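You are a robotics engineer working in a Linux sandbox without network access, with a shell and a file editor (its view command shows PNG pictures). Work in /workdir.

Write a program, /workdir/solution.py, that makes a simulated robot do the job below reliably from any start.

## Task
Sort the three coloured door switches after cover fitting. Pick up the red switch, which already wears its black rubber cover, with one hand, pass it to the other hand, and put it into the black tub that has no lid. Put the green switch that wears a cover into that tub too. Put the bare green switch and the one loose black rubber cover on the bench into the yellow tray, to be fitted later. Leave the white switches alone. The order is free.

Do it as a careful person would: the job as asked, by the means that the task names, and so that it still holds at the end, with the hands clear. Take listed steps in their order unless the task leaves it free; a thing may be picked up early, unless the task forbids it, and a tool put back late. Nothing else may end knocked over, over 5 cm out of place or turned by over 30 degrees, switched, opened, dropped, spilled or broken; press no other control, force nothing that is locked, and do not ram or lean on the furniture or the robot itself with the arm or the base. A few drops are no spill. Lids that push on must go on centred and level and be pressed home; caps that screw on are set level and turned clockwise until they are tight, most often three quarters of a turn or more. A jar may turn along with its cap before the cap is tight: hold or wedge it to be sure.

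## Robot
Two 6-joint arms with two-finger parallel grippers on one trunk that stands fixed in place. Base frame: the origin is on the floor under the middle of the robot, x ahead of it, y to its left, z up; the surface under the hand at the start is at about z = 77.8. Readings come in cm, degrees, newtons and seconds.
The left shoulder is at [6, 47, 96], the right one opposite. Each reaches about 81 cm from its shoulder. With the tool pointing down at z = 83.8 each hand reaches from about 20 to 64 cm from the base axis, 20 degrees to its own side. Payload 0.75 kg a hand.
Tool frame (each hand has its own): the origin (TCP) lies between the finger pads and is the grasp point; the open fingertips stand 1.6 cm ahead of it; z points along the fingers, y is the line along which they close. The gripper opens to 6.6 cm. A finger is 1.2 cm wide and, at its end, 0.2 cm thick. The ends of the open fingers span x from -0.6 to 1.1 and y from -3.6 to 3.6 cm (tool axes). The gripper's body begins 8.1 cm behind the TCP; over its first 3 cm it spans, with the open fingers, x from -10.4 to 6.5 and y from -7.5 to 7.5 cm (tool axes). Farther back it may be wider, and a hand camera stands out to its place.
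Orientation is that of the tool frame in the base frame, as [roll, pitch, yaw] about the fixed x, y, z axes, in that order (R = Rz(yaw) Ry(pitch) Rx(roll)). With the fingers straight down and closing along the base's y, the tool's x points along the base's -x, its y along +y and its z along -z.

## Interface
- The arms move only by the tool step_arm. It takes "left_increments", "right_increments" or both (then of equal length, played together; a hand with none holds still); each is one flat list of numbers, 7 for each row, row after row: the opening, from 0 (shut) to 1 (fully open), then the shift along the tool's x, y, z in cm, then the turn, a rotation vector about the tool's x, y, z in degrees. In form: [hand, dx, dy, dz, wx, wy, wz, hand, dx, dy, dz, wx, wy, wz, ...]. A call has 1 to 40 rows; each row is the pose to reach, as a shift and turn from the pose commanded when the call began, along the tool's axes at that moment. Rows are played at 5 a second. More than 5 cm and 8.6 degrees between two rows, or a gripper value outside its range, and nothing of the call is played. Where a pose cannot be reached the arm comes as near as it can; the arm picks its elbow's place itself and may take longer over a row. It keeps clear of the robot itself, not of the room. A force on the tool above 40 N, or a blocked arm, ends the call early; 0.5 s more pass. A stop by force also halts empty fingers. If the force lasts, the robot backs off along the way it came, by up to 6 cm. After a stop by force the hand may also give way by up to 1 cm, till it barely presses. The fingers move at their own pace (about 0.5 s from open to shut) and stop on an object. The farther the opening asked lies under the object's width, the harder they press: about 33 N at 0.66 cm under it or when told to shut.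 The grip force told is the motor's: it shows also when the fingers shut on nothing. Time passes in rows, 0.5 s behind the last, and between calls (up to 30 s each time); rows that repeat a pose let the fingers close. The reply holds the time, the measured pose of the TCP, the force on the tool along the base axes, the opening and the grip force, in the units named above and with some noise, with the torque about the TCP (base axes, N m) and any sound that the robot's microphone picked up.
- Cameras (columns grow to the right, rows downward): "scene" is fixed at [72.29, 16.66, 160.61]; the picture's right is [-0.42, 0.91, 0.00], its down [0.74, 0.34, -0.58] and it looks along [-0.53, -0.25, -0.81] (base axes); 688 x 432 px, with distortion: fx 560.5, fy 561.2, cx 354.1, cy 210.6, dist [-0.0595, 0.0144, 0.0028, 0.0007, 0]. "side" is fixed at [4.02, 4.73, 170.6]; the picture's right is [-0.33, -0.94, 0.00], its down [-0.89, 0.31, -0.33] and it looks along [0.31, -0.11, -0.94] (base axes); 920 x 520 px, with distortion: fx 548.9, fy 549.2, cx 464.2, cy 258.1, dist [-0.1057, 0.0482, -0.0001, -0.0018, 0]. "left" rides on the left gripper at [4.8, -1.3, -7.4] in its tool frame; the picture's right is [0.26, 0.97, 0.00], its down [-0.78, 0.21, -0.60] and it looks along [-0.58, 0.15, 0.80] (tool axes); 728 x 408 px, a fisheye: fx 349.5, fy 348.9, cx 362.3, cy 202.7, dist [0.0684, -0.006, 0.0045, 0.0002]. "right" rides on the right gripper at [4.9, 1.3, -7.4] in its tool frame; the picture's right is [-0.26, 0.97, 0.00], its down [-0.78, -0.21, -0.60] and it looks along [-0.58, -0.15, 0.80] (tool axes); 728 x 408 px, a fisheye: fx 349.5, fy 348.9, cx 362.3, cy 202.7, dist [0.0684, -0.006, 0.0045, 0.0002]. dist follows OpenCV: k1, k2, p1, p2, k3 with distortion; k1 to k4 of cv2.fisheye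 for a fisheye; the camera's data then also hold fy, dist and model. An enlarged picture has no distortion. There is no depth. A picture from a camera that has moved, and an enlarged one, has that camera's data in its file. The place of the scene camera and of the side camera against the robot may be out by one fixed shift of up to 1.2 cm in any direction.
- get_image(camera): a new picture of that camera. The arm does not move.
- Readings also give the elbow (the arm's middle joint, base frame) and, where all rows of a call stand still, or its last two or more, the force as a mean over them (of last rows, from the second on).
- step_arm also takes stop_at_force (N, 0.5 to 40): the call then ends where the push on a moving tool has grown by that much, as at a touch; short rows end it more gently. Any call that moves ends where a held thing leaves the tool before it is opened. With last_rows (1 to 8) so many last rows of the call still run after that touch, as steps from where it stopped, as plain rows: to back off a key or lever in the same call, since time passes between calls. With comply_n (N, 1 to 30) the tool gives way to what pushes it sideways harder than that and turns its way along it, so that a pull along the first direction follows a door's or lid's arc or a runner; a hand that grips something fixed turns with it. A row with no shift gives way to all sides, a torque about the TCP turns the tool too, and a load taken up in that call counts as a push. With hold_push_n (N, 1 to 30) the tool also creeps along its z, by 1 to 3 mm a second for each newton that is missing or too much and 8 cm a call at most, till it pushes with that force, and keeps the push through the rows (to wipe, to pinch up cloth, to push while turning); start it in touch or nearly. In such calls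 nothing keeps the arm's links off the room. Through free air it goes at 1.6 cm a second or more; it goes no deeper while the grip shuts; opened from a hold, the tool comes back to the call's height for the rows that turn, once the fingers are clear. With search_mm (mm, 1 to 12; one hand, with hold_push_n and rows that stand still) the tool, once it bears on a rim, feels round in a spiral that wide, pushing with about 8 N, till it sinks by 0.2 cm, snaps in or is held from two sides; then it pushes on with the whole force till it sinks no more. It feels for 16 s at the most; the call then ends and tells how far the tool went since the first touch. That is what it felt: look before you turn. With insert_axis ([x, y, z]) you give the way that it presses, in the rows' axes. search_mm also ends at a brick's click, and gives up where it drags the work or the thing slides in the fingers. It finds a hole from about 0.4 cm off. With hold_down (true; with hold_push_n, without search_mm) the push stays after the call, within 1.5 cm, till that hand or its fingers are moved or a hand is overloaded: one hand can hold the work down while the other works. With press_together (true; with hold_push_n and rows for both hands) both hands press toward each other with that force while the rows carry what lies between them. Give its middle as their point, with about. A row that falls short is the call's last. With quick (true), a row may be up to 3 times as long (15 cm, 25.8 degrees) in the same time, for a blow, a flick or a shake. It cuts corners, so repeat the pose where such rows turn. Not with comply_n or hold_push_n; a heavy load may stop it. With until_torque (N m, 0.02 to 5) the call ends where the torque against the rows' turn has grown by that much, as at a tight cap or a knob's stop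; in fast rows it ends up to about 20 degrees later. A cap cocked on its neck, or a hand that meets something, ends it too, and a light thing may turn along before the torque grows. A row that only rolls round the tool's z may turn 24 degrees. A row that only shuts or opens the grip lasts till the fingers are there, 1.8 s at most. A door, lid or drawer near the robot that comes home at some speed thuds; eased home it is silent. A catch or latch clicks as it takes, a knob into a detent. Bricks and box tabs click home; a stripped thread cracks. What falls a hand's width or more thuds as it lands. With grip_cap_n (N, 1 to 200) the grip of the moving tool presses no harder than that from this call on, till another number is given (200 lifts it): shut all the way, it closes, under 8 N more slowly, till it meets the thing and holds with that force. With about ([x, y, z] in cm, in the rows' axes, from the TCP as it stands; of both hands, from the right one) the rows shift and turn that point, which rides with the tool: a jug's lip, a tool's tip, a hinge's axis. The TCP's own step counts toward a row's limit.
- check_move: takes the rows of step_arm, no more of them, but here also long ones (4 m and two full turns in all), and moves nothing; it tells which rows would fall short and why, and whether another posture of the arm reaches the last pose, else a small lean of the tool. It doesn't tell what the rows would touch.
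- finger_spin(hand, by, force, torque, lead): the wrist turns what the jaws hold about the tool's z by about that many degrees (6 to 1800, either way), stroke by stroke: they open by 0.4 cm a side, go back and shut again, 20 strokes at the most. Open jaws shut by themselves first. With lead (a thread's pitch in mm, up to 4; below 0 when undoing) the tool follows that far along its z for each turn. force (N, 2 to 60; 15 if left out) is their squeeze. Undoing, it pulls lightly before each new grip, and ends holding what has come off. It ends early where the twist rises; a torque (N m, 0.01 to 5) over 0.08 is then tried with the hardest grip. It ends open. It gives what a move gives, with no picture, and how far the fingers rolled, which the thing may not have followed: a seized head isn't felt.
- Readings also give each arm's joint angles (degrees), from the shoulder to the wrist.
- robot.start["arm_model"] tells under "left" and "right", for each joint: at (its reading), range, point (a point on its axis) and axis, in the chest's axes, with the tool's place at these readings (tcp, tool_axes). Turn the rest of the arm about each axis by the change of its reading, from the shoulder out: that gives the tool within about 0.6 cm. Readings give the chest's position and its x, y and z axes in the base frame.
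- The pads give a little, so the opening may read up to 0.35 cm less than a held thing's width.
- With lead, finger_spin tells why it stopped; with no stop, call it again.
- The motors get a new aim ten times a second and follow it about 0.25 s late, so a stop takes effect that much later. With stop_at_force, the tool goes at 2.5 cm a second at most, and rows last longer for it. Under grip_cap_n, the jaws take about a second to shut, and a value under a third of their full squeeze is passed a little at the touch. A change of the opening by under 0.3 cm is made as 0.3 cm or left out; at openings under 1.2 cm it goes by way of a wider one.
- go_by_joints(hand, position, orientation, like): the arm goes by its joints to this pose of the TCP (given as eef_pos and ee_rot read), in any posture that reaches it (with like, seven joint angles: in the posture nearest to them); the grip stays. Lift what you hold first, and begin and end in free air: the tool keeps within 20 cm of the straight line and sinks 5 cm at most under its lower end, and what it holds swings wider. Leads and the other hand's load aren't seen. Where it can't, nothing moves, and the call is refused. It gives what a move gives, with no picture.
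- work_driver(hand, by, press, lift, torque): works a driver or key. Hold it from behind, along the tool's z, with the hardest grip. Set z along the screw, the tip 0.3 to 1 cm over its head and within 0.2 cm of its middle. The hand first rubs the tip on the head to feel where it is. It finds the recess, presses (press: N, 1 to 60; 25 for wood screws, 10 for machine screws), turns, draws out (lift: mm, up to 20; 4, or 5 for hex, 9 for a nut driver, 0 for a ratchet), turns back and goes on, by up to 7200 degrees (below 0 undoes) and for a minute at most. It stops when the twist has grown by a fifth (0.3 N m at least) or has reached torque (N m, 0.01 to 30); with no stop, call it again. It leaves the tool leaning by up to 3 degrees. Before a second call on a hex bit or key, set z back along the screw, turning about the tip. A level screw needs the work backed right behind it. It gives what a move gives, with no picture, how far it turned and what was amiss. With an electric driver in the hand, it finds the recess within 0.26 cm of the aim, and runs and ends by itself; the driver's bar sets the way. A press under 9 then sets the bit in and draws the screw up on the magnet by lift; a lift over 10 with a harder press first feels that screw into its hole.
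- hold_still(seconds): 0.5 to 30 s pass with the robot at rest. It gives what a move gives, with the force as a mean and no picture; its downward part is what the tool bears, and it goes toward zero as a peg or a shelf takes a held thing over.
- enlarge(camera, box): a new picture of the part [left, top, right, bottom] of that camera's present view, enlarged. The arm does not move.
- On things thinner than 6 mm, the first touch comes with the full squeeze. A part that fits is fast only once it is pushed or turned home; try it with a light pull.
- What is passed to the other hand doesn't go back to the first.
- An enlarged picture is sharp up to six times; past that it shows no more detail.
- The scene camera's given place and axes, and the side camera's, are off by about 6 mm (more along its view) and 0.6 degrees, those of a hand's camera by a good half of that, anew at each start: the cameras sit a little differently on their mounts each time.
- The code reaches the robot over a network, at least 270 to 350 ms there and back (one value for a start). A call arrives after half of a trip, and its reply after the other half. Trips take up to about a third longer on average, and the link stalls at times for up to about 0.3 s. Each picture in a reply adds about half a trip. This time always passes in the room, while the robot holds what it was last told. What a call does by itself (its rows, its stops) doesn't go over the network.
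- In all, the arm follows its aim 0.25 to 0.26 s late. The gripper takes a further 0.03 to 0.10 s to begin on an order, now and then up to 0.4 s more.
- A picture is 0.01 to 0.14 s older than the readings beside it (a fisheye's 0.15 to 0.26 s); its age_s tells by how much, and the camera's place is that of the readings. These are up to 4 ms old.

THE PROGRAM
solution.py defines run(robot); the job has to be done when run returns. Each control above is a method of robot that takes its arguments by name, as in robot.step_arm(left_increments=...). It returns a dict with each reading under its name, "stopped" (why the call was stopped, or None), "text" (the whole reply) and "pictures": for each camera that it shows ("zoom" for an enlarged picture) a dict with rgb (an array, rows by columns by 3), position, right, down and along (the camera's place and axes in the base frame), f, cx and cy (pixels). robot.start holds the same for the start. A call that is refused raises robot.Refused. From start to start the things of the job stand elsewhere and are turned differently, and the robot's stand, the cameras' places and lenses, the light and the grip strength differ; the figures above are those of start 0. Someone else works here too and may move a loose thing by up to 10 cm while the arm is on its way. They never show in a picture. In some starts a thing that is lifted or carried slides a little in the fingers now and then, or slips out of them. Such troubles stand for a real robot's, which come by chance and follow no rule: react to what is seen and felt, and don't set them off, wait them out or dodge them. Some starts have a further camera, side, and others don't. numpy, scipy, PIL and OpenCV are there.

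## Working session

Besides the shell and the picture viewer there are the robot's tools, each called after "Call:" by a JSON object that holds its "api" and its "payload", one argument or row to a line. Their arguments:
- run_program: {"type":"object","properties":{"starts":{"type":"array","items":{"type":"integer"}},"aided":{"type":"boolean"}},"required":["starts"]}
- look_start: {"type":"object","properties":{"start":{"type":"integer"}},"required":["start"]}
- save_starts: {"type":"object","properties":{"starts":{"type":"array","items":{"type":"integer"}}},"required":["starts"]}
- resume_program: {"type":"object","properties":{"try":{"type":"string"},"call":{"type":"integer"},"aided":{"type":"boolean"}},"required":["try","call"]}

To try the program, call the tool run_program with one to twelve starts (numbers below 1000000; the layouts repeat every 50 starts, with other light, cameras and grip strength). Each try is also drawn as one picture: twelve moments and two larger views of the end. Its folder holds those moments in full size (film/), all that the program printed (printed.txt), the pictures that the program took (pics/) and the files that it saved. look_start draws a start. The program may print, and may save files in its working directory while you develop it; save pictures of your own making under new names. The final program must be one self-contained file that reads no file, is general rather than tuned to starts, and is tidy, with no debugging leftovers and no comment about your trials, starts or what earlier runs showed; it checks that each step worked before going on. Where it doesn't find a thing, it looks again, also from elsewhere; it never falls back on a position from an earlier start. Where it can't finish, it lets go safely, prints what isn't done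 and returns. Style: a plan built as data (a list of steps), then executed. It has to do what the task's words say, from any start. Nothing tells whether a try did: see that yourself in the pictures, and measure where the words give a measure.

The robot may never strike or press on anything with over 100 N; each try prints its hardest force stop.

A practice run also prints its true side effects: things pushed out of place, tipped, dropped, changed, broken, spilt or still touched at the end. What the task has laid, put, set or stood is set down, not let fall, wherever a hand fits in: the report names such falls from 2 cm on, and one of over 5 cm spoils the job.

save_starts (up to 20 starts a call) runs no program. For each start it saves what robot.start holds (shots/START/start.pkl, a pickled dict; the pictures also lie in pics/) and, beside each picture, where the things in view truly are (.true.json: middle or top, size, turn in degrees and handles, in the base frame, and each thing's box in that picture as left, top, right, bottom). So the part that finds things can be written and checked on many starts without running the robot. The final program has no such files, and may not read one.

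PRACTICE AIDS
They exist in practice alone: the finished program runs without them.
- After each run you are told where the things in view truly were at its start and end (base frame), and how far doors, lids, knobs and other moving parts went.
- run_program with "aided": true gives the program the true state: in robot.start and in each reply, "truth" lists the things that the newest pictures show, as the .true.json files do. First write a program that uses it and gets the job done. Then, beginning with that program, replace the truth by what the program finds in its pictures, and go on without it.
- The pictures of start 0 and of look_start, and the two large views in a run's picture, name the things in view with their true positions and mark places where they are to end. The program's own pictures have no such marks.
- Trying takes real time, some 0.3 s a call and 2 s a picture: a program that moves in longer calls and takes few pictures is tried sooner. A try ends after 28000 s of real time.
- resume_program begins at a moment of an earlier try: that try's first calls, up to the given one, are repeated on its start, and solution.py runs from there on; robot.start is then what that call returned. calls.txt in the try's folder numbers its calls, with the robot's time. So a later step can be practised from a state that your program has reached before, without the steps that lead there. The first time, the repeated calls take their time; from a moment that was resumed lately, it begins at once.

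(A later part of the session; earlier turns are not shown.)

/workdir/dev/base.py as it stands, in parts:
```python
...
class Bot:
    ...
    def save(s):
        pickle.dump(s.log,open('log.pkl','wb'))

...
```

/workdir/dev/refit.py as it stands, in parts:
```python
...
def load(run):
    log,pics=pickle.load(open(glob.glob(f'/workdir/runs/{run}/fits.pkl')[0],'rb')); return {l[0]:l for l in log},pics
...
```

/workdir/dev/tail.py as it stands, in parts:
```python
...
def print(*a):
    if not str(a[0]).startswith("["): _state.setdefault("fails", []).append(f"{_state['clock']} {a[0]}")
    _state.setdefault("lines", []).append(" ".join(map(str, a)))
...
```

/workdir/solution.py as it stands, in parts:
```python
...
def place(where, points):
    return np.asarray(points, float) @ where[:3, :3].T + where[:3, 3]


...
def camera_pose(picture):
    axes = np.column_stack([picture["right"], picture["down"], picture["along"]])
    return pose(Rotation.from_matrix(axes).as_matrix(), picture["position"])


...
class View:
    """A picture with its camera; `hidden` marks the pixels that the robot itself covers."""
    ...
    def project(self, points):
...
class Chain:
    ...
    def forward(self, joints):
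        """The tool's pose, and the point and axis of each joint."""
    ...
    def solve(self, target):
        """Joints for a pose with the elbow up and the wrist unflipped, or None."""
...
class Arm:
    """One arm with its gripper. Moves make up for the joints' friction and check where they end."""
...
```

```bash
cd /workdir; python3 - <<'EOF'
import numpy as np
# true end positions: red, tub(x,y,turn), covered green, bare green, tray(x,y,turn), cover
E={40:((48.1,5.9),(45.6,1.2,-91),(45.0,0.9),(45.0,25.9),(41.6,27.5,-17),(39.0,28.4)),
41:((47.0,7.8),(45.4,5.7,-89),(41.1,6.5),(45.0,31.8),(41.7,32.7,163),(38.8,34.0)),
42:((51.7,9.5),(50.5,5.9,-90),(47.6,5.0),(46.5,29.8),(43.4,28.3,25),(40.4,26.9)),
43:((46.2,3.3),(45.5,0.9,-90),(42.1,0.3),(37.3,22.2),(40.0,23.9,11),(42.9,23.8)),
44:((40.4,-6.4),(46.0,-4.2,-90),(45.7,-2.9),(30.9,22.8),(33.5,22.0,-30),(35.9,19.8)),
45:((46.1,9.1),(45.5,5.9,-90),(43.5,4.6),(35.8,30.4),(38.8,32.3,-139),(41.6,33.2)),
46:((48.4,5.4),(45.2,0.7,-89),(44.5,0.9),(39.0,25.8),(38.0,28.8,-67),(36.5,31.5)),
47:((46.6,5.8),(45.4,1.0,-90),(42.1,0.1),(40.8,25.9),(40.6,28.4,100),(40.7,31.8)),
48:((47.4,-1.4),(45.5,-4.2,-90),(42.6,-4.3),(44.7,25.9),(42.2,28.0,142),(40.2,30.6)),
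49:((47.1,7.9),(45.8,5.7,-90),(41.5,6.4),(41.2,32.3),(38.4,34.2,-22),(35.9,35.5))}
def depth(p,c,half,off):
    a=np.radians(c[2]+off); R=np.array([[np.cos(a),np.sin(a)],[-np.sin(a),np.cos(a)]])
    return (np.array(half)-abs(R@(np.array(p)-c[:2]))).min()
for s,(r,tub,g,b,tray,c) in E.items():
    print(s,'cm inside rim: red %.1f green %.1f | bare %.1f cover %.1f'%(depth(r,tub,(9.45,7.25),90),depth(g,tub,(9.45,7.25),90),depth(b,tray,(8.5,6),0),depth(c,tray,(8.5,6),0)))
EOF
head -5 runs/020_start43/calls.txt | cut -c1-200; ls runs/020_start43 runs/020_start43/film; sed -n 45,85p runs/020_start43/calls.txt | cut -c1-170
```

```text
40 cm inside rim: red 2.5 green 6.9 | bare 4.8 cover 5.8
41 cm inside rim: red 5.2 green 5.2 | bare 5.1 cover 5.3
42 cm inside rim: red 3.7 green 6.3 | bare 5.1 cover 5.2
43 cm inside rim: red 4.8 green 6.1 | bare 4.8 cover 5.3
44 cm inside rim: red 3.8 green 5.9 | bare 5.4 cover 5.3
45 cm inside rim: red 4.1 green 5.9 | bare 5.0 cover 4.8
46 cm inside rim: red 2.6 green 7.0 | bare 5.3 cover 5.4
47 cm inside rim: red 2.5 green 6.2 | bare 5.8 cover 5.2
48 cm inside rim: red 4.4 green 6.6 | bare 5.2 cover 5.2
49 cm inside rim: red 5.0 green 5.2 | bare 5.2 cover 5.7
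1 4.1 s step_arm
2 7.0 s step_arm
3 8.4 s step_arm
4 8.7 s get_image
5 13.0 s step_arm
runs/020_start43:
calls.txt
film
film.png
pics
printed.txt
solution.py

runs/020_start43/film:
00_0s.png
01_31s.png
02_83s.png
03_96s.png
04_148s.png
05_196s.png
06_256s.png
07_303s.png
08_366s.png
09_394s.png
10_396s.png
11_399s.png
45 84.9 s get_image
46 85.4 s enlarge
47 86.6 s enlarge
48 87.8 s get_image
49 88.4 s enlarge
50 91.1 s step_arm
51 96.4 s step_arm
52 97.9 s step_arm
53 98.2 s get_image
54 98.7 s enlarge
55 102.7 s step_arm
56 105.1 s step_arm
57 105.5 s enlarge
58 108.3 s step_arm
59 108.7 s enlarge
60 111.6 s step_arm
61 112.8 s step_arm
62 113.2 s enlarge
63 114.5 s step_arm
64 117.3 s step_arm
65 118.5 s step_arm
66 124.1 s step_arm
67 124.5 s get_image
68 125.0 s get_image
69 125.5 s enlarge
70 126.7 s enlarge
71 128.0 s get_image
72 128.5 s enlarge
73 135.0 s step_arm
74 135.4 s get_image
75 136.0 s enlarge
76 139.4 s step_arm
77 140.7 s step_arm
78 148.0 s step_arm
79 150.1 s step_arm
80 150.4 s enlarge
81 152.9 s step_arm
82 153.3 s enlarge
83 156.2 s step_arm
84 156.5 s enlarge
85 159.2 s step_arm
```

```bash
cd /workdir; python3 - <<'EOF'
from PIL import Image, ImageDraw
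tiles=[]
for s in range(40,50):
    im=Image.open(f'runs/020_start{s}/film.png')
    t=im.crop((960,400,1280,600)).resize((480,300),Image.LANCZOS)
    ImageDraw.Draw(t).text((5,280),f'start {s}',fill='yellow')
    tiles.append(t)
out=Image.new('RGB',(480*4,300*3))
for i,t in enumerate(tiles): out.paste(t,(480*(i%4),300*(i//4)))
out.save('view/ends_020.png')
EOF
```

```text
(no output)
```

View /workdir/view/ends_020.png

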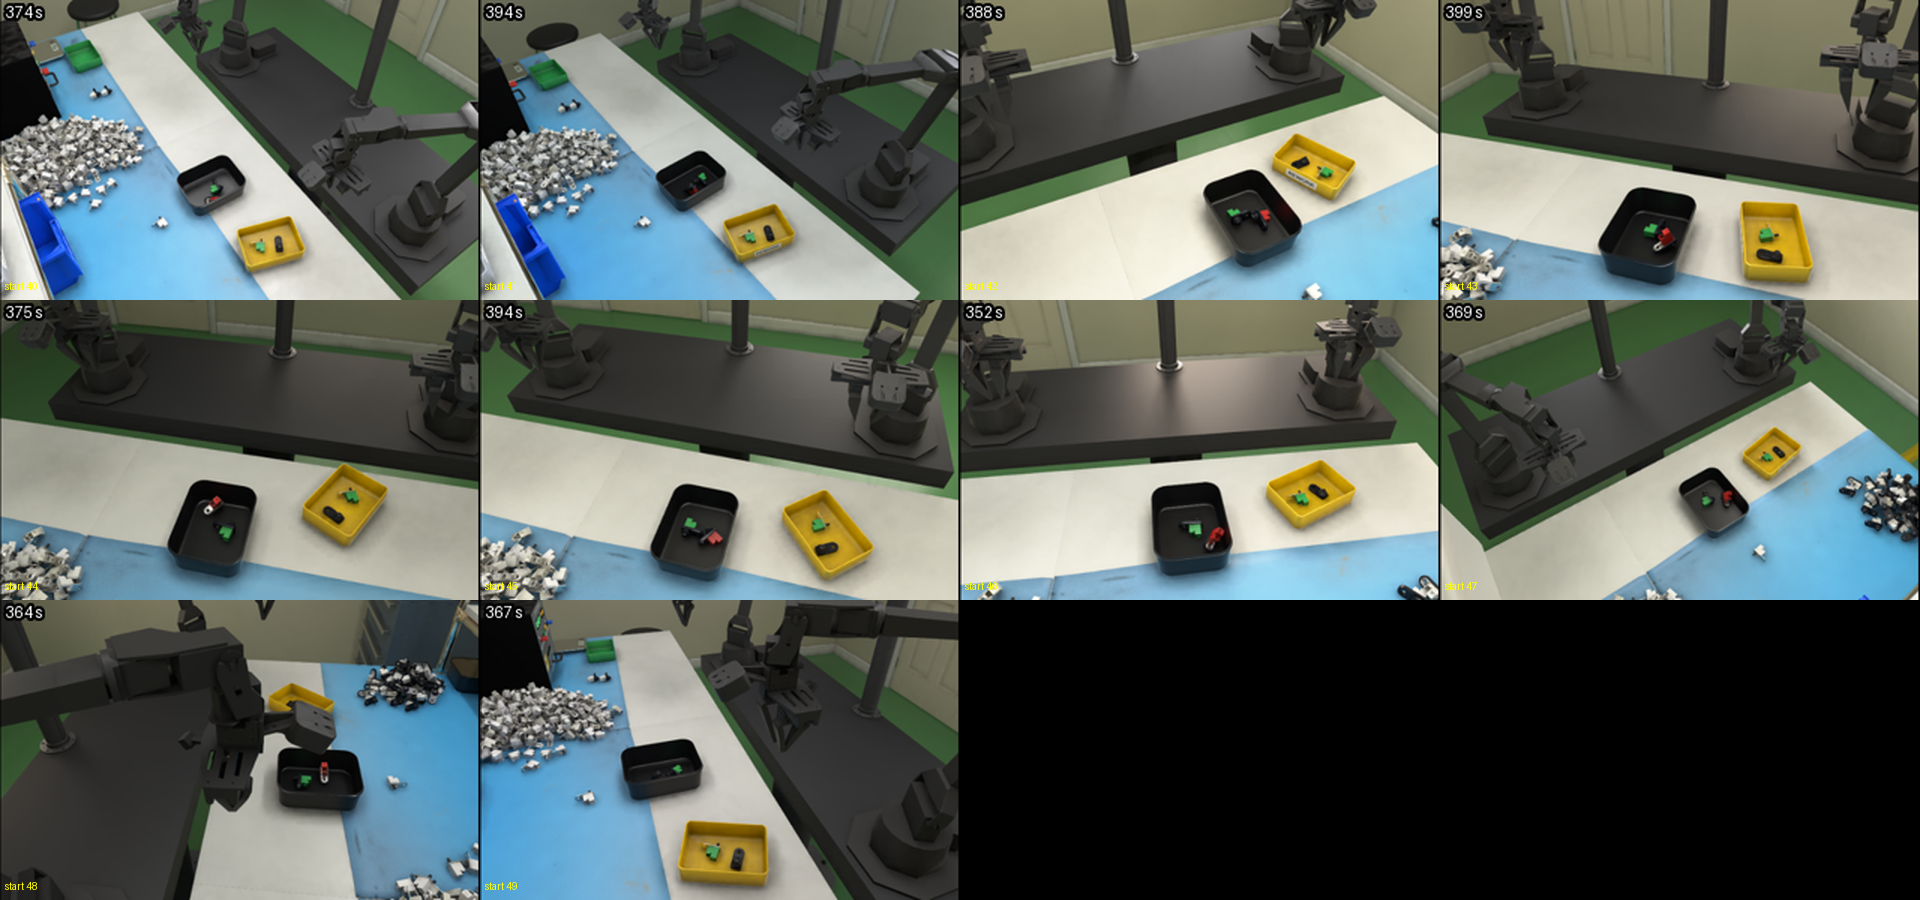

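```bash
cd /workdir; ls runs/020_start43/pics | grep png | tr '\n' ' '; echo; cat runs/020_start43/pics/062_zoom.json; python3 - <<'EOF'
from PIL import Image, ImageDraw
import glob, json, numpy as np, os
# start 43: the cover pick that was begun again
names=[f for f in sorted(glob.glob('runs/020_start43/pics/*.png')) if 53<=int(os.path.basename(f)[:3])<=92 and ('zoom' in f or 'left' in f)]
out=Image.new('RGB',(320*6,320*3))
for i,f in enumerate(names[:18]):
    im=Image.open(f).convert('RGB'); im.thumbnail((320,320)); ImageDraw.Draw(im).text((4,4),os.path.basename(f),fill='red'); out.paste(im,(320*(i%6),320*(i//6)))
out.save('view/retry43.png')
# handovers: zoom pictures of hand cameras with the red switch large in them
rows=[]
for s in range(40,50):
    fs=[]
    for f in sorted(glob.glob(f'runs/020_start{s}/pics/*_zoom.png')):
        j=json.load(open(f[:-3]+'json')); a=np.asarray(Image.open(f).convert('RGB')).astype(int)
        red=((a[...,0]-a[...,1:].max(2))>35)&(a[...,1]<a[...,0]*0.6)
        if j['position'][2]<125 and red.mean()>0.003: fs.append((f,np.round(j['position'],0)))
    print(s,[(os.path.basename(f)[:3],int(p[1])) for f,p in fs])
    rows.append(fs)
EOF
```

```text
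000_left.png 000_right.png 000_scene.png 000_side.png 005_left.png 010_right.png 011_scene.png 012_scene.png 013_zoom.png 014_zoom.png 018_left.png 019_zoom.png 025_zoom.png 027_zoom.png 030_zoom.png 035_zoom.png 038_zoom.png 039_scene.png 040_left.png 053_scene.png 054_scene.png 055_scene.png 056_scene.png 057_zoom.png 058_zoom.png 059_side.png 060_zoom.png 066_left.png 067_zoom.png 071_zoom.png 074_zoom.png 077_zoom.png 084_scene.png 085_scene.png 086_zoom.png 087_zoom.png 088_side.png 089_zoom.png 092_left.png 093_zoom.png 099_zoom.png 101_zoom.png 104_zoom.png 108_zoom.png 112_zoom.png 113_scene.png 114_left.png 126_scene.png 127_scene.png 128_zoom.png 129_scene.png 130_scene.png 131_zoom.png 135_right.png 136_zoom.png 141_zoom.png 144_zoom.png 147_zoom.png 152_zoom.png 155_zoom.png 156_scene.png 157_right.png 169_scene.png 170_scene.png 171_scene.png 172_scene.png 173_zoom.png 176_right.png 177_zoom.png 183_zoom.png 186_zoom.png 188_zoom.png 193_zoom.png 199_zoom.png 201_zoom.png 203_zoom.png 205_zoom.png 213_zoom.png 217_zoom.png 218_scene.png 219_left.png 233_scene.png 234_scene.png 235_scene.png 236_scene.png 237_scene.png 238_scene.png 239_zoom.png 240_scene.png 241_scene.png 
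40 [('082', 5), ('122', -15), ('127', -15), ('153', -14), ('159', -18), ('162', -18), ('164', -17), ('169', -17), ('175', 14), ('177', 11), ('179', 8), ('181', 6), ('189', 6), ('193', 8)]
41 [('081', 10), ('124', -10), ('129', -10), ('155', -12), ('160', -13), ('162', -12), ('164', -12), ('170', -12), ('176', 14), ('178', 10), ('180', 8), ('182', 6), ('191', 5), ('195', 3)]
42 [('082', 10), ('127', -11), ('157', -10), ('162', -13), ('164', -13), ('166', -12), ('172', -12), ('178', 14), ('180', 11), ('183', 9), ('185', 7), ('195', 7), ('198', 4)]
43 [('108', 4), ('155', 2), ('177', -15), ('183', -17), ('186', -17), ('188', -16), ('193', -16), ('199', 14), ('201', 11), ('203', 8), ('205', 6), ('213', 6), ('217', 7)]
44 [('140', -20), ('165', -19), ('170', -22), ('172', -22), ('174', -22), ('179', -22), ('185', 14), ('187', 10), ('189', 7), ('191', 6), ('199', 6), ('202', -3)]
45 [('083', 10), ('132', -10), ('163', -8), ('168', -13), ('170', -13), ('172', -12), ('177', -12), ('182', 14), ('186', 11), ('188', 8), ('190', 7), ('198', 6), ('202', 4)]
46 [('082', 5), ('123', -15), ('128', -15), ('153', -15), ('158', -17), ('160', -17), ('162', -16), ('167', -17), ('173', 14), ('175', 11), ('177', 9), ('179', 7), ('189', 7), ('192', 8)]
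47 [('074', 7), ('079', 7), ('131', 2), ('154', -16), ('159', -18), ('161', -18), ('164', -17), ('168', -17), ('174', 14), ('177', 10), ('181', 8), ('183', 6), ('192', 6), ('196', 8)]
48 [('175', -20), ('179', -23), ('181', -23), ('184', -22), ('188', -22), ('194', 14), ('196', 12), ('198', 9), ('200', 7), ('208', 7), ('212', 5)]
49 [('077', 10), ('119', -10), ('125', -10), ('156', -10), ('161', -12), ('163', -12), ('165', -11), ('171', -12), ('177', 14), ('179', 11), ('182', 8), ('184', 6), ('192', 6), ('196', 4)]cat: runs/020_start43/pics/062_zoom.json: No such file or directory
```

View /workdir/view/retry43.png

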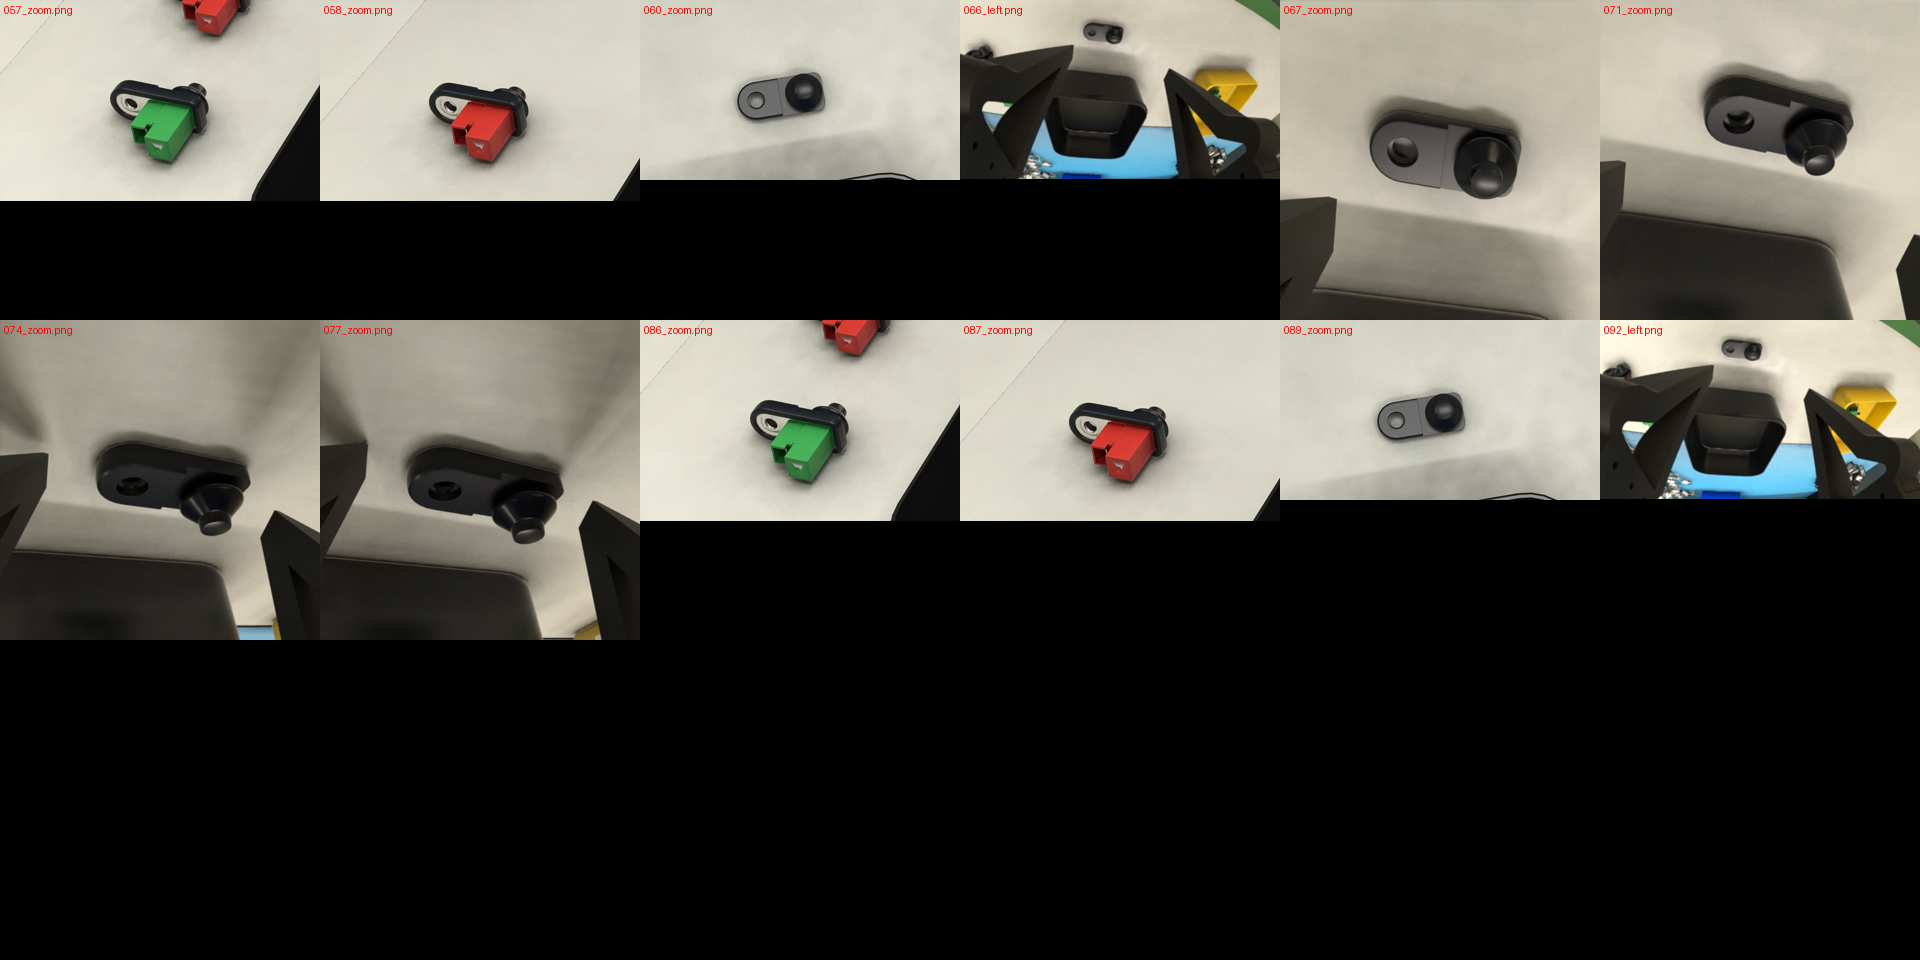

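```bash
cd /workdir; python3 - <<'EOF'
import json, numpy as np, glob, os
from PIL import Image, ImageDraw
for n in ('066_left','067_zoom','071_zoom','074_zoom','077_zoom','092_left','093_zoom','099_zoom','101_zoom','104_zoom','108_zoom'):
    j=json.load(open(f'runs/020_start43/pics/{n}.json')); print(n,np.round(j['position'],2),np.round(j['along'],2))
H={40:(169,175,181,189),41:(170,176,182,191),42:(172,178,185,195),43:(193,199,205,213),44:(179,185,191,199),45:(177,182,190,198),46:(167,173,179,189),47:(168,174,183,192),48:(188,194,200,208),49:(171,177,184,192)}
out=Image.new('RGB',(200*10,200*4))
for c,(s,ns) in enumerate(H.items()):
    for r,n in enumerate(ns):
        im=Image.open(f'runs/020_start{s}/pics/{n:03d}_zoom.png').convert('RGB').resize((200,200),Image.LANCZOS)
        ImageDraw.Draw(im).text((4,4),f'{s}:{n}',fill='yellow'); out.paste(im,(200*c,200*r))
out.save('view/hand020.png')
EOF
```

```text
066_left [21.17 -0.59 96.83] [ 0.65  0.16 -0.74]
067_zoom [21.17 -0.59 96.84] [ 0.65  0.16 -0.74]
071_zoom [19.24 -5.37 90.03] [ 0.8   0.36 -0.49]
074_zoom [20.47 -4.54 85.16] [ 0.81  0.37 -0.46]
077_zoom [21.09 -4.74 85.09] [ 0.76  0.41 -0.5 ]
092_left [21.24 -0.55 96.77] [ 0.66  0.17 -0.73]
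093_zoom [21.24 -0.57 96.78] [ 0.66  0.17 -0.73]
099_zoom [27.84  4.62 92.74] [ 0.14 -0.64 -0.76]
101_zoom [27.95  4.06 89.43] [ 0.16 -0.62 -0.77]
104_zoom [27.69  4.42 87.04] [ 0.15 -0.62 -0.77]
108_zoom [27.81  4.44 95.18] [ 0.15 -0.61 -0.78]
```

View /workdir/view/hand020.png

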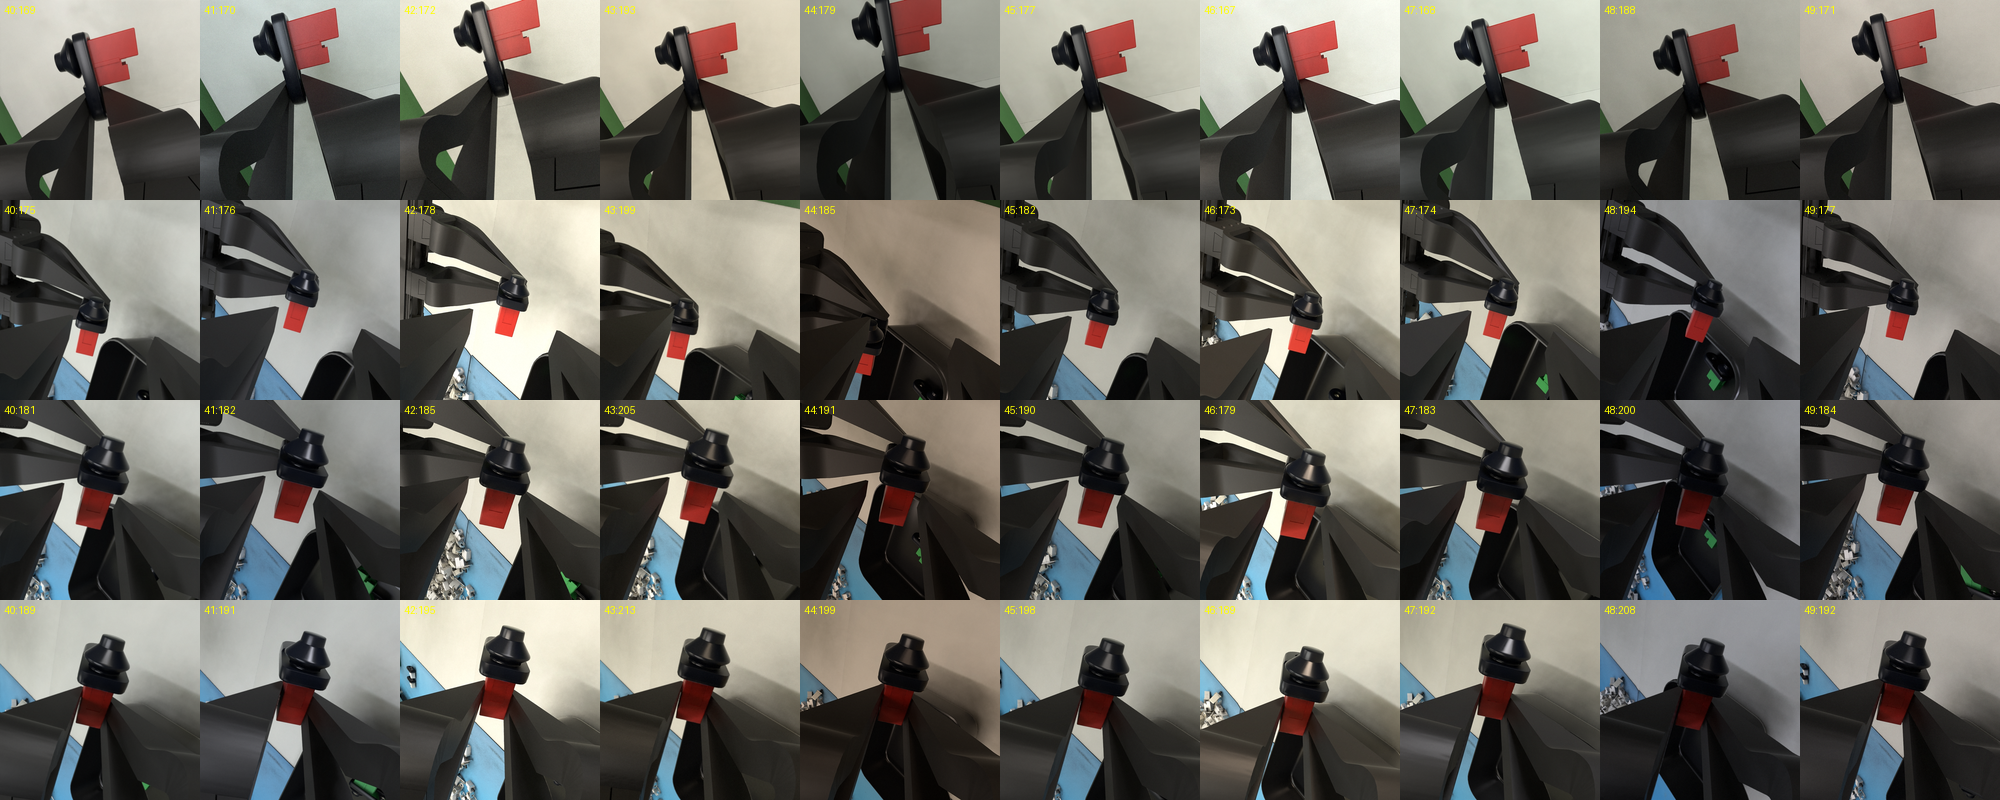

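```bash
cd /workdir; ls dev shots | head -60; python3 - <<'EOF'
import json, numpy as np, pickle, glob, sys
sys.path.insert(0,'.')
import solution as S
st=pickle.load(open(sorted(glob.glob('shots/*/start.pkl'))[0],'rb'))
class R: start=st
arm=S.Arm(R,'left')
mount=S.inv(arm.tool)@S.camera_pose(st['pictures']['left'])
print(np.round(mount,2))
j0=json.load(open('runs/020_start43/pics/000_left.json')); print(j0)
for n in ('066_left','092_left'):
    j=json.load(open(f'runs/020_start43/pics/{n}.json'))
    T=S.camera_pose(j)@S.inv(mount); print(n,np.round(T,2), arm.chain.solve(T))
for n in ('067_zoom','071_zoom','074_zoom','077_zoom'):
    print(json.load(open(f'runs/020_start43/pics/{n}.json')))
EOF
rm -rf __pycache__
```

```text
dev:
base.py
build.sh
faults.py
final_candidate.py
fitdims.py
fitfinger.py
lag.py
lib.py
mont.py
refit.py
show.py
slack.py
sub.py
summ.py
t1.py
t10.py
t11.py
t12.pkl
t12.py
t13.py
t14.py
t15.py
t16.py
t17.py
t18.py
t19.py
t2.py
t3.py
t4.py
t5.py
t6.py
t7.py
t8.py
t9.py
tail.py

shots:
0
1
10
100010
10007
10037
1004
102
11
1101
12
1202
123411
13
1303
14
1404
15
1505
16
1606
17
[[ 0.26 -0.78 -0.58  4.84]
 [ 0.97  0.21  0.15 -1.23]
 [ 0.   -0.6   0.8  -7.43]
 [ 0.    0.    0.    1.  ]]
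{'position': [22.38, 8.72, 117.07], 'right': [-0.2544, 0.967, 0.0124], 'down': [0.7797, 0.1975, 0.5942], 'along': [0.5721, 0.1609, -0.8043], 'f': 349.5, 'cx': 362.3, 'cy': 202.7, 'fy': 348.9, 'dist': [0.0684, -0.006, 0.0045, 0.0002], 'model': 'fisheye', 'age_s': 0.227}
066_left [[-1.000e+00  0.000e+00  1.000e-01  2.670e+01]
 [ 1.000e-02  1.000e+00  1.000e-02  6.900e-01]
 [-1.000e-01  1.000e-02 -1.000e+00  8.991e+01]
 [ 0.000e+00  0.000e+00  0.000e+00  1.000e+00]] [68.00676568 32.85533097 72.93605029 -5.48431001 72.77214969 69.25135407]
092_left [[-9.900e-01  0.000e+00  1.100e-01  2.687e+01]
 [ 1.000e-02  1.000e+00  2.000e-02  8.200e-01]
 [-1.100e-01  2.000e-02 -9.900e-01  8.995e+01]
 [ 0.000e+00  0.000e+00  0.000e+00  1.000e+00]] [68.17811607 32.96954084 72.7318678  -6.53798955 73.23089608 69.73566546]
{'position': [21.17, -0.59, 96.84], 'right': [-0.2511, 0.9678, -0.0147], 'down': [0.7167, 0.1961, 0.6693], 'along': [0.6506, 0.1575, -0.7429], 'f': 1240.1, 'cx': 510.2, 'cy': 823.2, 'age_s': 0.23}
{'position': [19.24, -5.37, 90.03], 'right': [-0.3923, 0.9192, 0.0323], 'down': [0.4618, 0.1664, 0.8712], 'along': [0.7955, 0.3567, -0.4898], 'f': 1020.3, 'cx': 371.8, 'cy': 674.3, 'age_s': 0.209}
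{'position': [20.47, -4.54, 85.16], 'right': [-0.4011, 0.9155, 0.0314], 'down': [0.4293, 0.1576, 0.8894], 'along': [0.8092, 0.3702, -0.4562], 'f': 798.8, 'cx': 356.0, 'cy': 543.4, 'age_s': 0.217}
{'position': [21.09, -4.74, 85.09], 'right': [-0.4585, 0.8878, 0.0412], 'down': [0.4639, 0.1995, 0.8631], 'along': [0.7581, 0.4149, -0.5032], 'f': 798.0, 'cx': 353.2, 'cy': 521.3, 'age_s': 0.232}
```

View /workdir/runs/020_start43/film/03_96s.png

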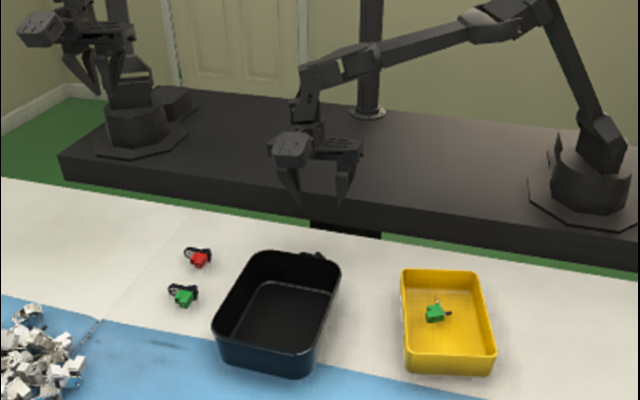

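```bash
cd /workdir; cat dev/base.py; python3 - <<'EOF'
import json, numpy as np, pickle, glob, sys
sys.path.insert(0,'.')
np.set_printoptions(suppress=True, precision=2)
import solution as S
st=pickle.load(open('shots/0/start.pkl','rb'))
class R: start=st
arm=S.Arm(R,'left')
mount=S.inv(arm.tool)@S.camera_pose(st['pictures']['left'])
for n in ('067_zoom','071_zoom','074_zoom','077_zoom'):
    j=json.load(open(f'runs/020_start43/pics/{n}.json'))
    T=S.camera_pose(j)@S.inv(mount); q=arm.chain.solve(T); print(n,'\n',T[:3], q)
    print(' palm corners', S.place(T,S.PALM)[np.argsort(S.place(T,S.PALM)[:,2])[:4]])
    print(' joints', arm.chain.forward(q)[1])
EOF
rm -rf __pycache__
```

```text
import numpy as np, cv2, pickle, time
from scipy.spatial.transform import Rotation as Rot

def pose_of(r, hand):
    return np.array(r[hand+'_eef_pos'],float), Rot.from_euler('xyz', r[hand+'_ee_rot'], degrees=True).as_matrix()
def down(yaw=0., pitch=0.):
    return Rot.from_euler('z',yaw,degrees=True).as_matrix() @ Rot.from_euler('y',pitch,degrees=True).as_matrix() @ np.diag([-1.,1,-1])
class Bot:
    def __init__(s, robot):
        s.robot=robot; s.r=robot.start; s.grip={'left':1.,'right':1.}; s.log=[]
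    def rec(s,tag,r):
        s.log.append((tag,r)); s.r=r if 'left_eef_pos' in r else s.r
        return r
    def rows(s,hand,p,R,step=3.,turn=6.,hold=0):
        p0,R0=pose_of(s.r,hand)
        d=R0.T@(np.array(p,float)-p0); w=np.degrees(Rot.from_matrix(R0.T@R).as_rotvec())
        n=int(max(1,np.ceil(np.linalg.norm(d)/step),np.ceil(np.linalg.norm(w)/turn)))
        out=[]
        for i in list(range(1,n+1))+[n]*hold:
            out+= [s.grip[hand]]+list(d*i/n)+list(w*i/n)
        return [float(x) for x in out]
    def move(s,hand,p,R,step=3.,turn=6.,hold=0,**kw):
        r=s.robot.step_arm(**{hand+'_increments':s.rows(hand,p,R,step,turn,hold)},**kw)
        s.rec('move',r)
        p1,R1=pose_of(r,hand)
        print(f"t={r['clock']} {hand} to {np.round(p,2)} err {np.round(p1-p,2)} rot {np.round(np.degrees(Rot.from_matrix(R1@R.T).as_rotvec()),1)} F {r[hand+'_ft_force']} w {r[hand+'_gripper_width']} stop {r['stopped']} pics {list(r.get('pictures',{}))}")
        return r
    def setgrip(s,hand,g,n=4,**kw):
        s.grip[hand]=g
        r=s.rec('grip',s.robot.step_arm(**{hand+'_increments':[g,0,0,0,0,0,0]*n},**kw))
        print('grip',hand,g,r[hand+'_gripper_width'],r[hand+'_grasp_force'],r['stopped'])
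        return r
    def pic(s,cam):
        return s.rec('pic_'+cam,s.robot.get_image(camera=cam))
    def save(s):
        pickle.dump(s.log,open('log.pkl','wb'))

class Kin:
    J=[0,1,3,4,5,6]
    def __init__(s,start,hand):
        m=start['arm_model'][hand]; c=np.array(start['chest position'])
        s.q0=np.array(m['at'])[s.J]; s.pt=np.array(m['point'])[s.J]+c
        s.ax=np.array(m['axis'])[s.J]; s.ax/=np.linalg.norm(s.ax,axis=1)[:,None]
        s.p0=np.array(m['tcp'])+c; s.R0=Rot.from_matrix(np.array(m['tool_axes']).T).as_matrix()
        s.rng=np.array(m['range'])[s.J]
    def fk(s,q):
        R=np.eye(3); t=np.zeros(3); axs=[]; pts=[]
        for a,p,d in zip(s.ax,s.pt,np.radians(q-s.q0)):
            axs.append(R@a); pts.append(R@p+t)
            Ri=Rot.from_rotvec(a*d).as_matrix()
            t=t+R@(p-Ri@p); R=R@Ri
        P=R@s.p0+t; axs=np.array(axs)
        Jm=np.vstack([np.cross(axs,P-np.array(pts)).T,axs.T])
        return P,R@s.R0,Jm
    def ik(s,p,R,q):
        q=np.array(q,float)
        for _ in range(60):
            P,Rq,Jm=s.fk(q)
            e=np.r_[p-P,20*Rot.from_matrix(R@Rq.T).as_rotvec()]
            if np.linalg.norm(e)<1e-3: break
            Jm=Jm*np.r_[1,1,1,20,20,20][:,None]
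            dq=np.degrees(np.linalg.solve(Jm.T@Jm+1e-2*np.eye(6),Jm.T@e))
            q=q+dq*min(1,15/np.abs(dq).max())
        return q,np.linalg.norm(e)

def project(cam,P):
    M=np.array([cam['right'],cam['down'],cam['along']]); q=(np.asarray(P,float)-cam['position'])@M.T
    x,y,z=q[...,0],q[...,1],q[...,2]; fy=cam.get('fy',cam['f']); d=cam.get('dist')
    if cam.get('model')=='fisheye':
        r=np.hypot(x,y)+1e-12; t=np.arctan2(r,z); t2=t*t
        s=t*(1+t2*(d[0]+t2*(d[1]+t2*(d[2]+t2*d[3]))))/r; x,y=x*s,y*s
    else:
        x,y=x/z,y/z
        if d is not None:
            r2=x*x+y*y; s=1+r2*(d[0]+r2*(d[1]+r2*d[4]))
            x,y=x*s+2*d[2]*x*y+d[3]*(r2+2*x*x), y*s+d[2]*(r2+2*y*y)+2*d[3]*x*y
    return np.stack([cam['f']*x+cam['cx'],fy*y+cam['cy']],-1)
def roll(deg): return Rot.from_euler('x',deg,degrees=True).as_matrix()
067_zoom 
 [[-1.    0.    0.1  26.7 ]
 [ 0.01  1.    0.01  0.69]
 [-0.1   0.01 -1.   89.92]] [68.01 32.84 72.94 -5.49 72.77 69.25]
 palm corners [[19.43 -6.86 97.29]
 [19.49  8.14 97.44]
 [36.25 -6.94 98.9 ]
 [36.31  8.05 99.05]]
 joints [[  6.03  46.99  91.18]
 [  6.03  46.99  95.99]
 [ 14.    27.26 117.96]
 [ 21.21   9.42 112.52]
 [ 24.81   0.49 109.8 ]
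 [ 25.8    0.6   99.38]]
071_zoom 
 [[-0.92 -0.16  0.36 26.18]
 [-0.1   0.98  0.19 -2.3 ]
 [-0.39  0.14 -0.91 85.29]] [ 76.33  46.57  60.42 -23.77  79.93  89.8 ]
 palm corners [[ 18.49 -11.79  89.15]
 [ 16.05   2.87  91.19]
 [ 17.44 -12.33  91.8 ]
 [ 15.     2.33  93.84]]
 joints [[  6.03  46.99  91.18]
 [  6.03  46.99  95.99]
 [ 12.15  21.84 112.28]
 [ 16.67   3.26 106.44]
 [ 18.93  -6.04 103.51]
 [ 22.73  -4.07  93.96]]
074_zoom 
 [[-0.9  -0.18  0.39 27.55]
 [-0.1   0.97  0.2  -1.34]
 [-0.42  0.14 -0.9  80.71]] [ 75.39  49.74  64.28 -26.69  73.99  93.05]
 palm corners [[ 19.81 -10.95  84.16]
 [ 17.17   3.66  86.32]
 [ 18.67 -11.54  86.76]
 [ 16.03   3.07  88.92]]
 joints [[  6.03  46.99  91.18]
 [  6.03  46.99  95.99]
 [ 12.78  21.11 110.83]
 [ 17.38   3.44 102.69]
 [ 19.69  -5.4   98.61]
 [ 23.81  -3.27  89.23]]
077_zoom 
 [[-0.91 -0.23  0.33 27.7 ]
 [-0.17  0.96  0.21 -1.16]
 [-0.37  0.14 -0.92 80.23]] [ 73.99  50.64  62.58 -23.01  75.1   93.55]
 palm corners [[ 20.8  -11.19  84.21]
 [ 17.32   3.24  86.32]
 [ 19.84 -11.81  86.87]
 [ 16.36   2.62  88.99]]
 joints [[  6.03  46.99  91.18]
 [  6.03  46.99  95.99]
 [ 13.47  21.07 110.41]
 [ 18.54   3.4  102.52]
 [ 21.07  -5.44  98.58]
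 [ 24.54  -3.19  88.96]]
```

View /workdir/runs/020_start43/pics/088_side.png

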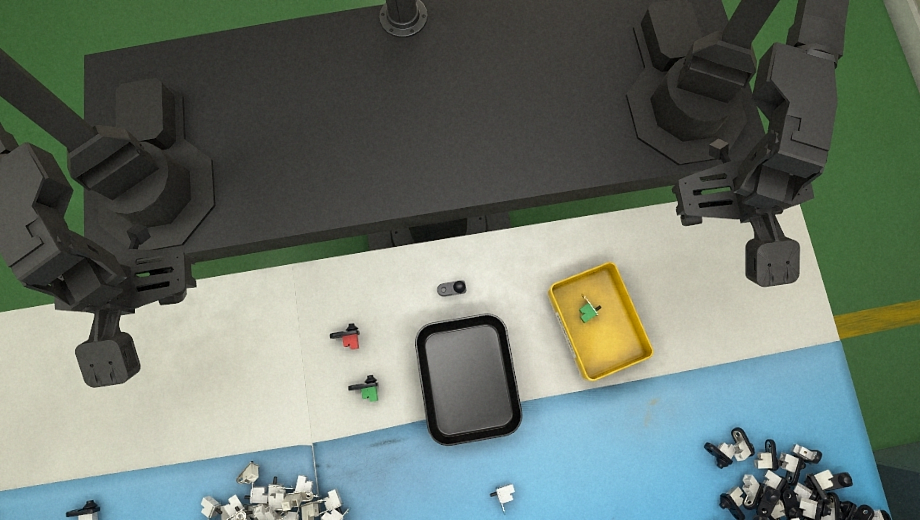

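```bash
cd /workdir; cat > dev/t20.py <<'EOF'
import numpy as np, pickle, glob, sys, cv2
sys.path.insert(0,'.')
import solution as S
from PIL import Image
tiles=[]
X,Zt=float(sys.argv[1]),float(sys.argv[2])
for s in sys.argv[3:]:
    st=pickle.load(open(f'shots/{s}/start.pkl','rb'))
    for cam in ('scene','side'):
        p=st['pictures'][cam]; v=S.View(p,np.ones(3))
        im=np.clip(255*(p['rgb']/255.)**0.6,0,255).astype(np.uint8).copy()
        for y in range(-64,65,4):
            u=v.project(np.array([X,y,Zt])); cv2.circle(im,tuple(int(round(a)) for a in u),1,(255,0,0),-1)
        tiles.append(cv2.resize(im,(int(im.shape[1]*432/im.shape[0]),432)))
W=max(t.shape[1] for t in tiles); out=np.zeros((432*(len(tiles)//2),2*W,3),np.uint8)
for i,t in enumerate(tiles): out[432*(i//2):432*(i//2+1),W*(i%2):W*(i%2)+t.shape[1]]=t
Image.fromarray(out).save('view/a.png')
EOF
python3 dev/t20.py 20 83.3 0 1 10; rm -rf __pycache__
```

```text
(no output)
```

View /workdir/view/a.png

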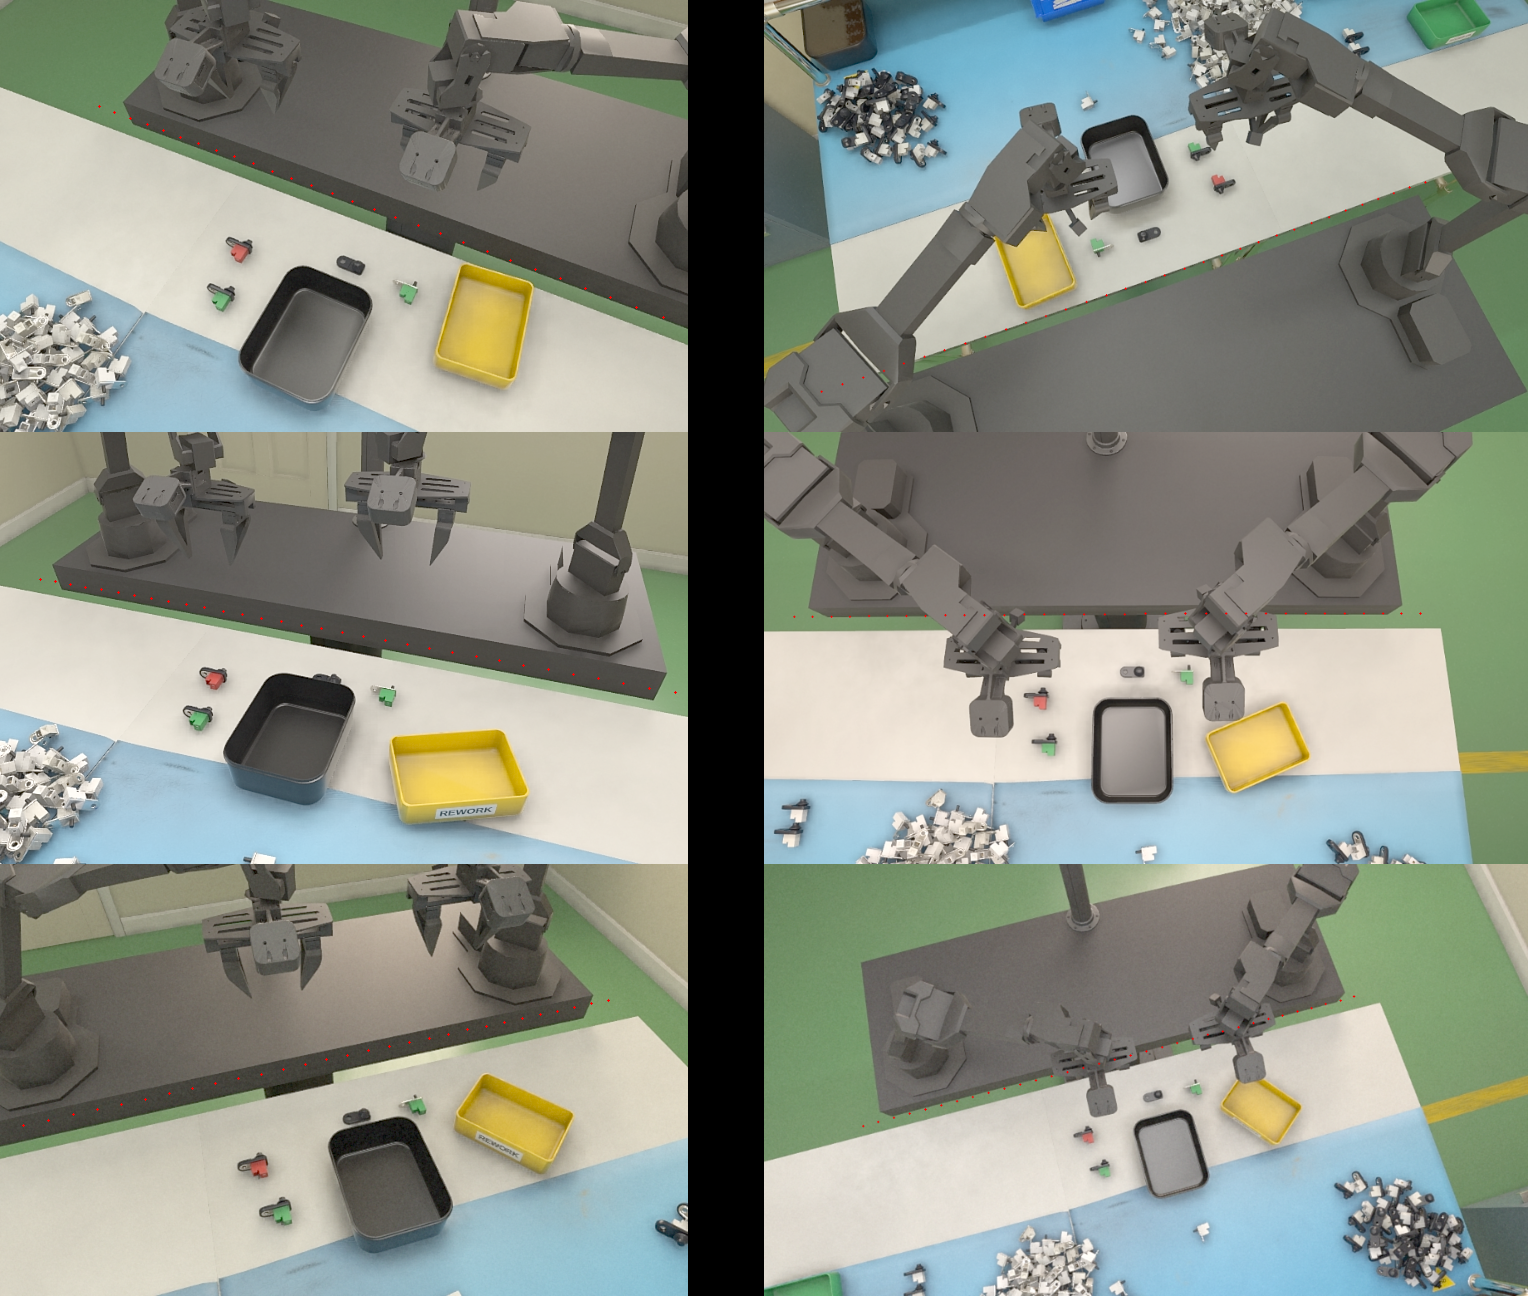

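```bash
cd /workdir; python3 dev/t20.py 18 83.3 0 1 10; cat src/a_geometry.py src/b_vision.py src/c_robot.py > solution.py; cat >> solution.py <<'EOF'

def run(robot):
    np.set_printoptions(suppress=True, precision=2)
    r = robot.hold_still(seconds=0.5)
    print(r["left_eef_pos"], r["left_ee_rot"], r["left_ft_force"], r["left_gripper_width"])
    for dz in (0.5, 1.0, 1.5, 2.5):
        print(dz, robot.check_move(left_increments=[1, 0, 0, dz, 0, 0, 0])["text"][:600])
    rows = [v for k in range(1, 9) for v in (1, 0, 0, 2.4 * min(k / 6, 1), 0, 0, 0)]
    r = robot.step_arm(left_increments=rows)
    print(r["text"][:900])
EOF
rm -rf __pycache__
```

```text
(no output)
```

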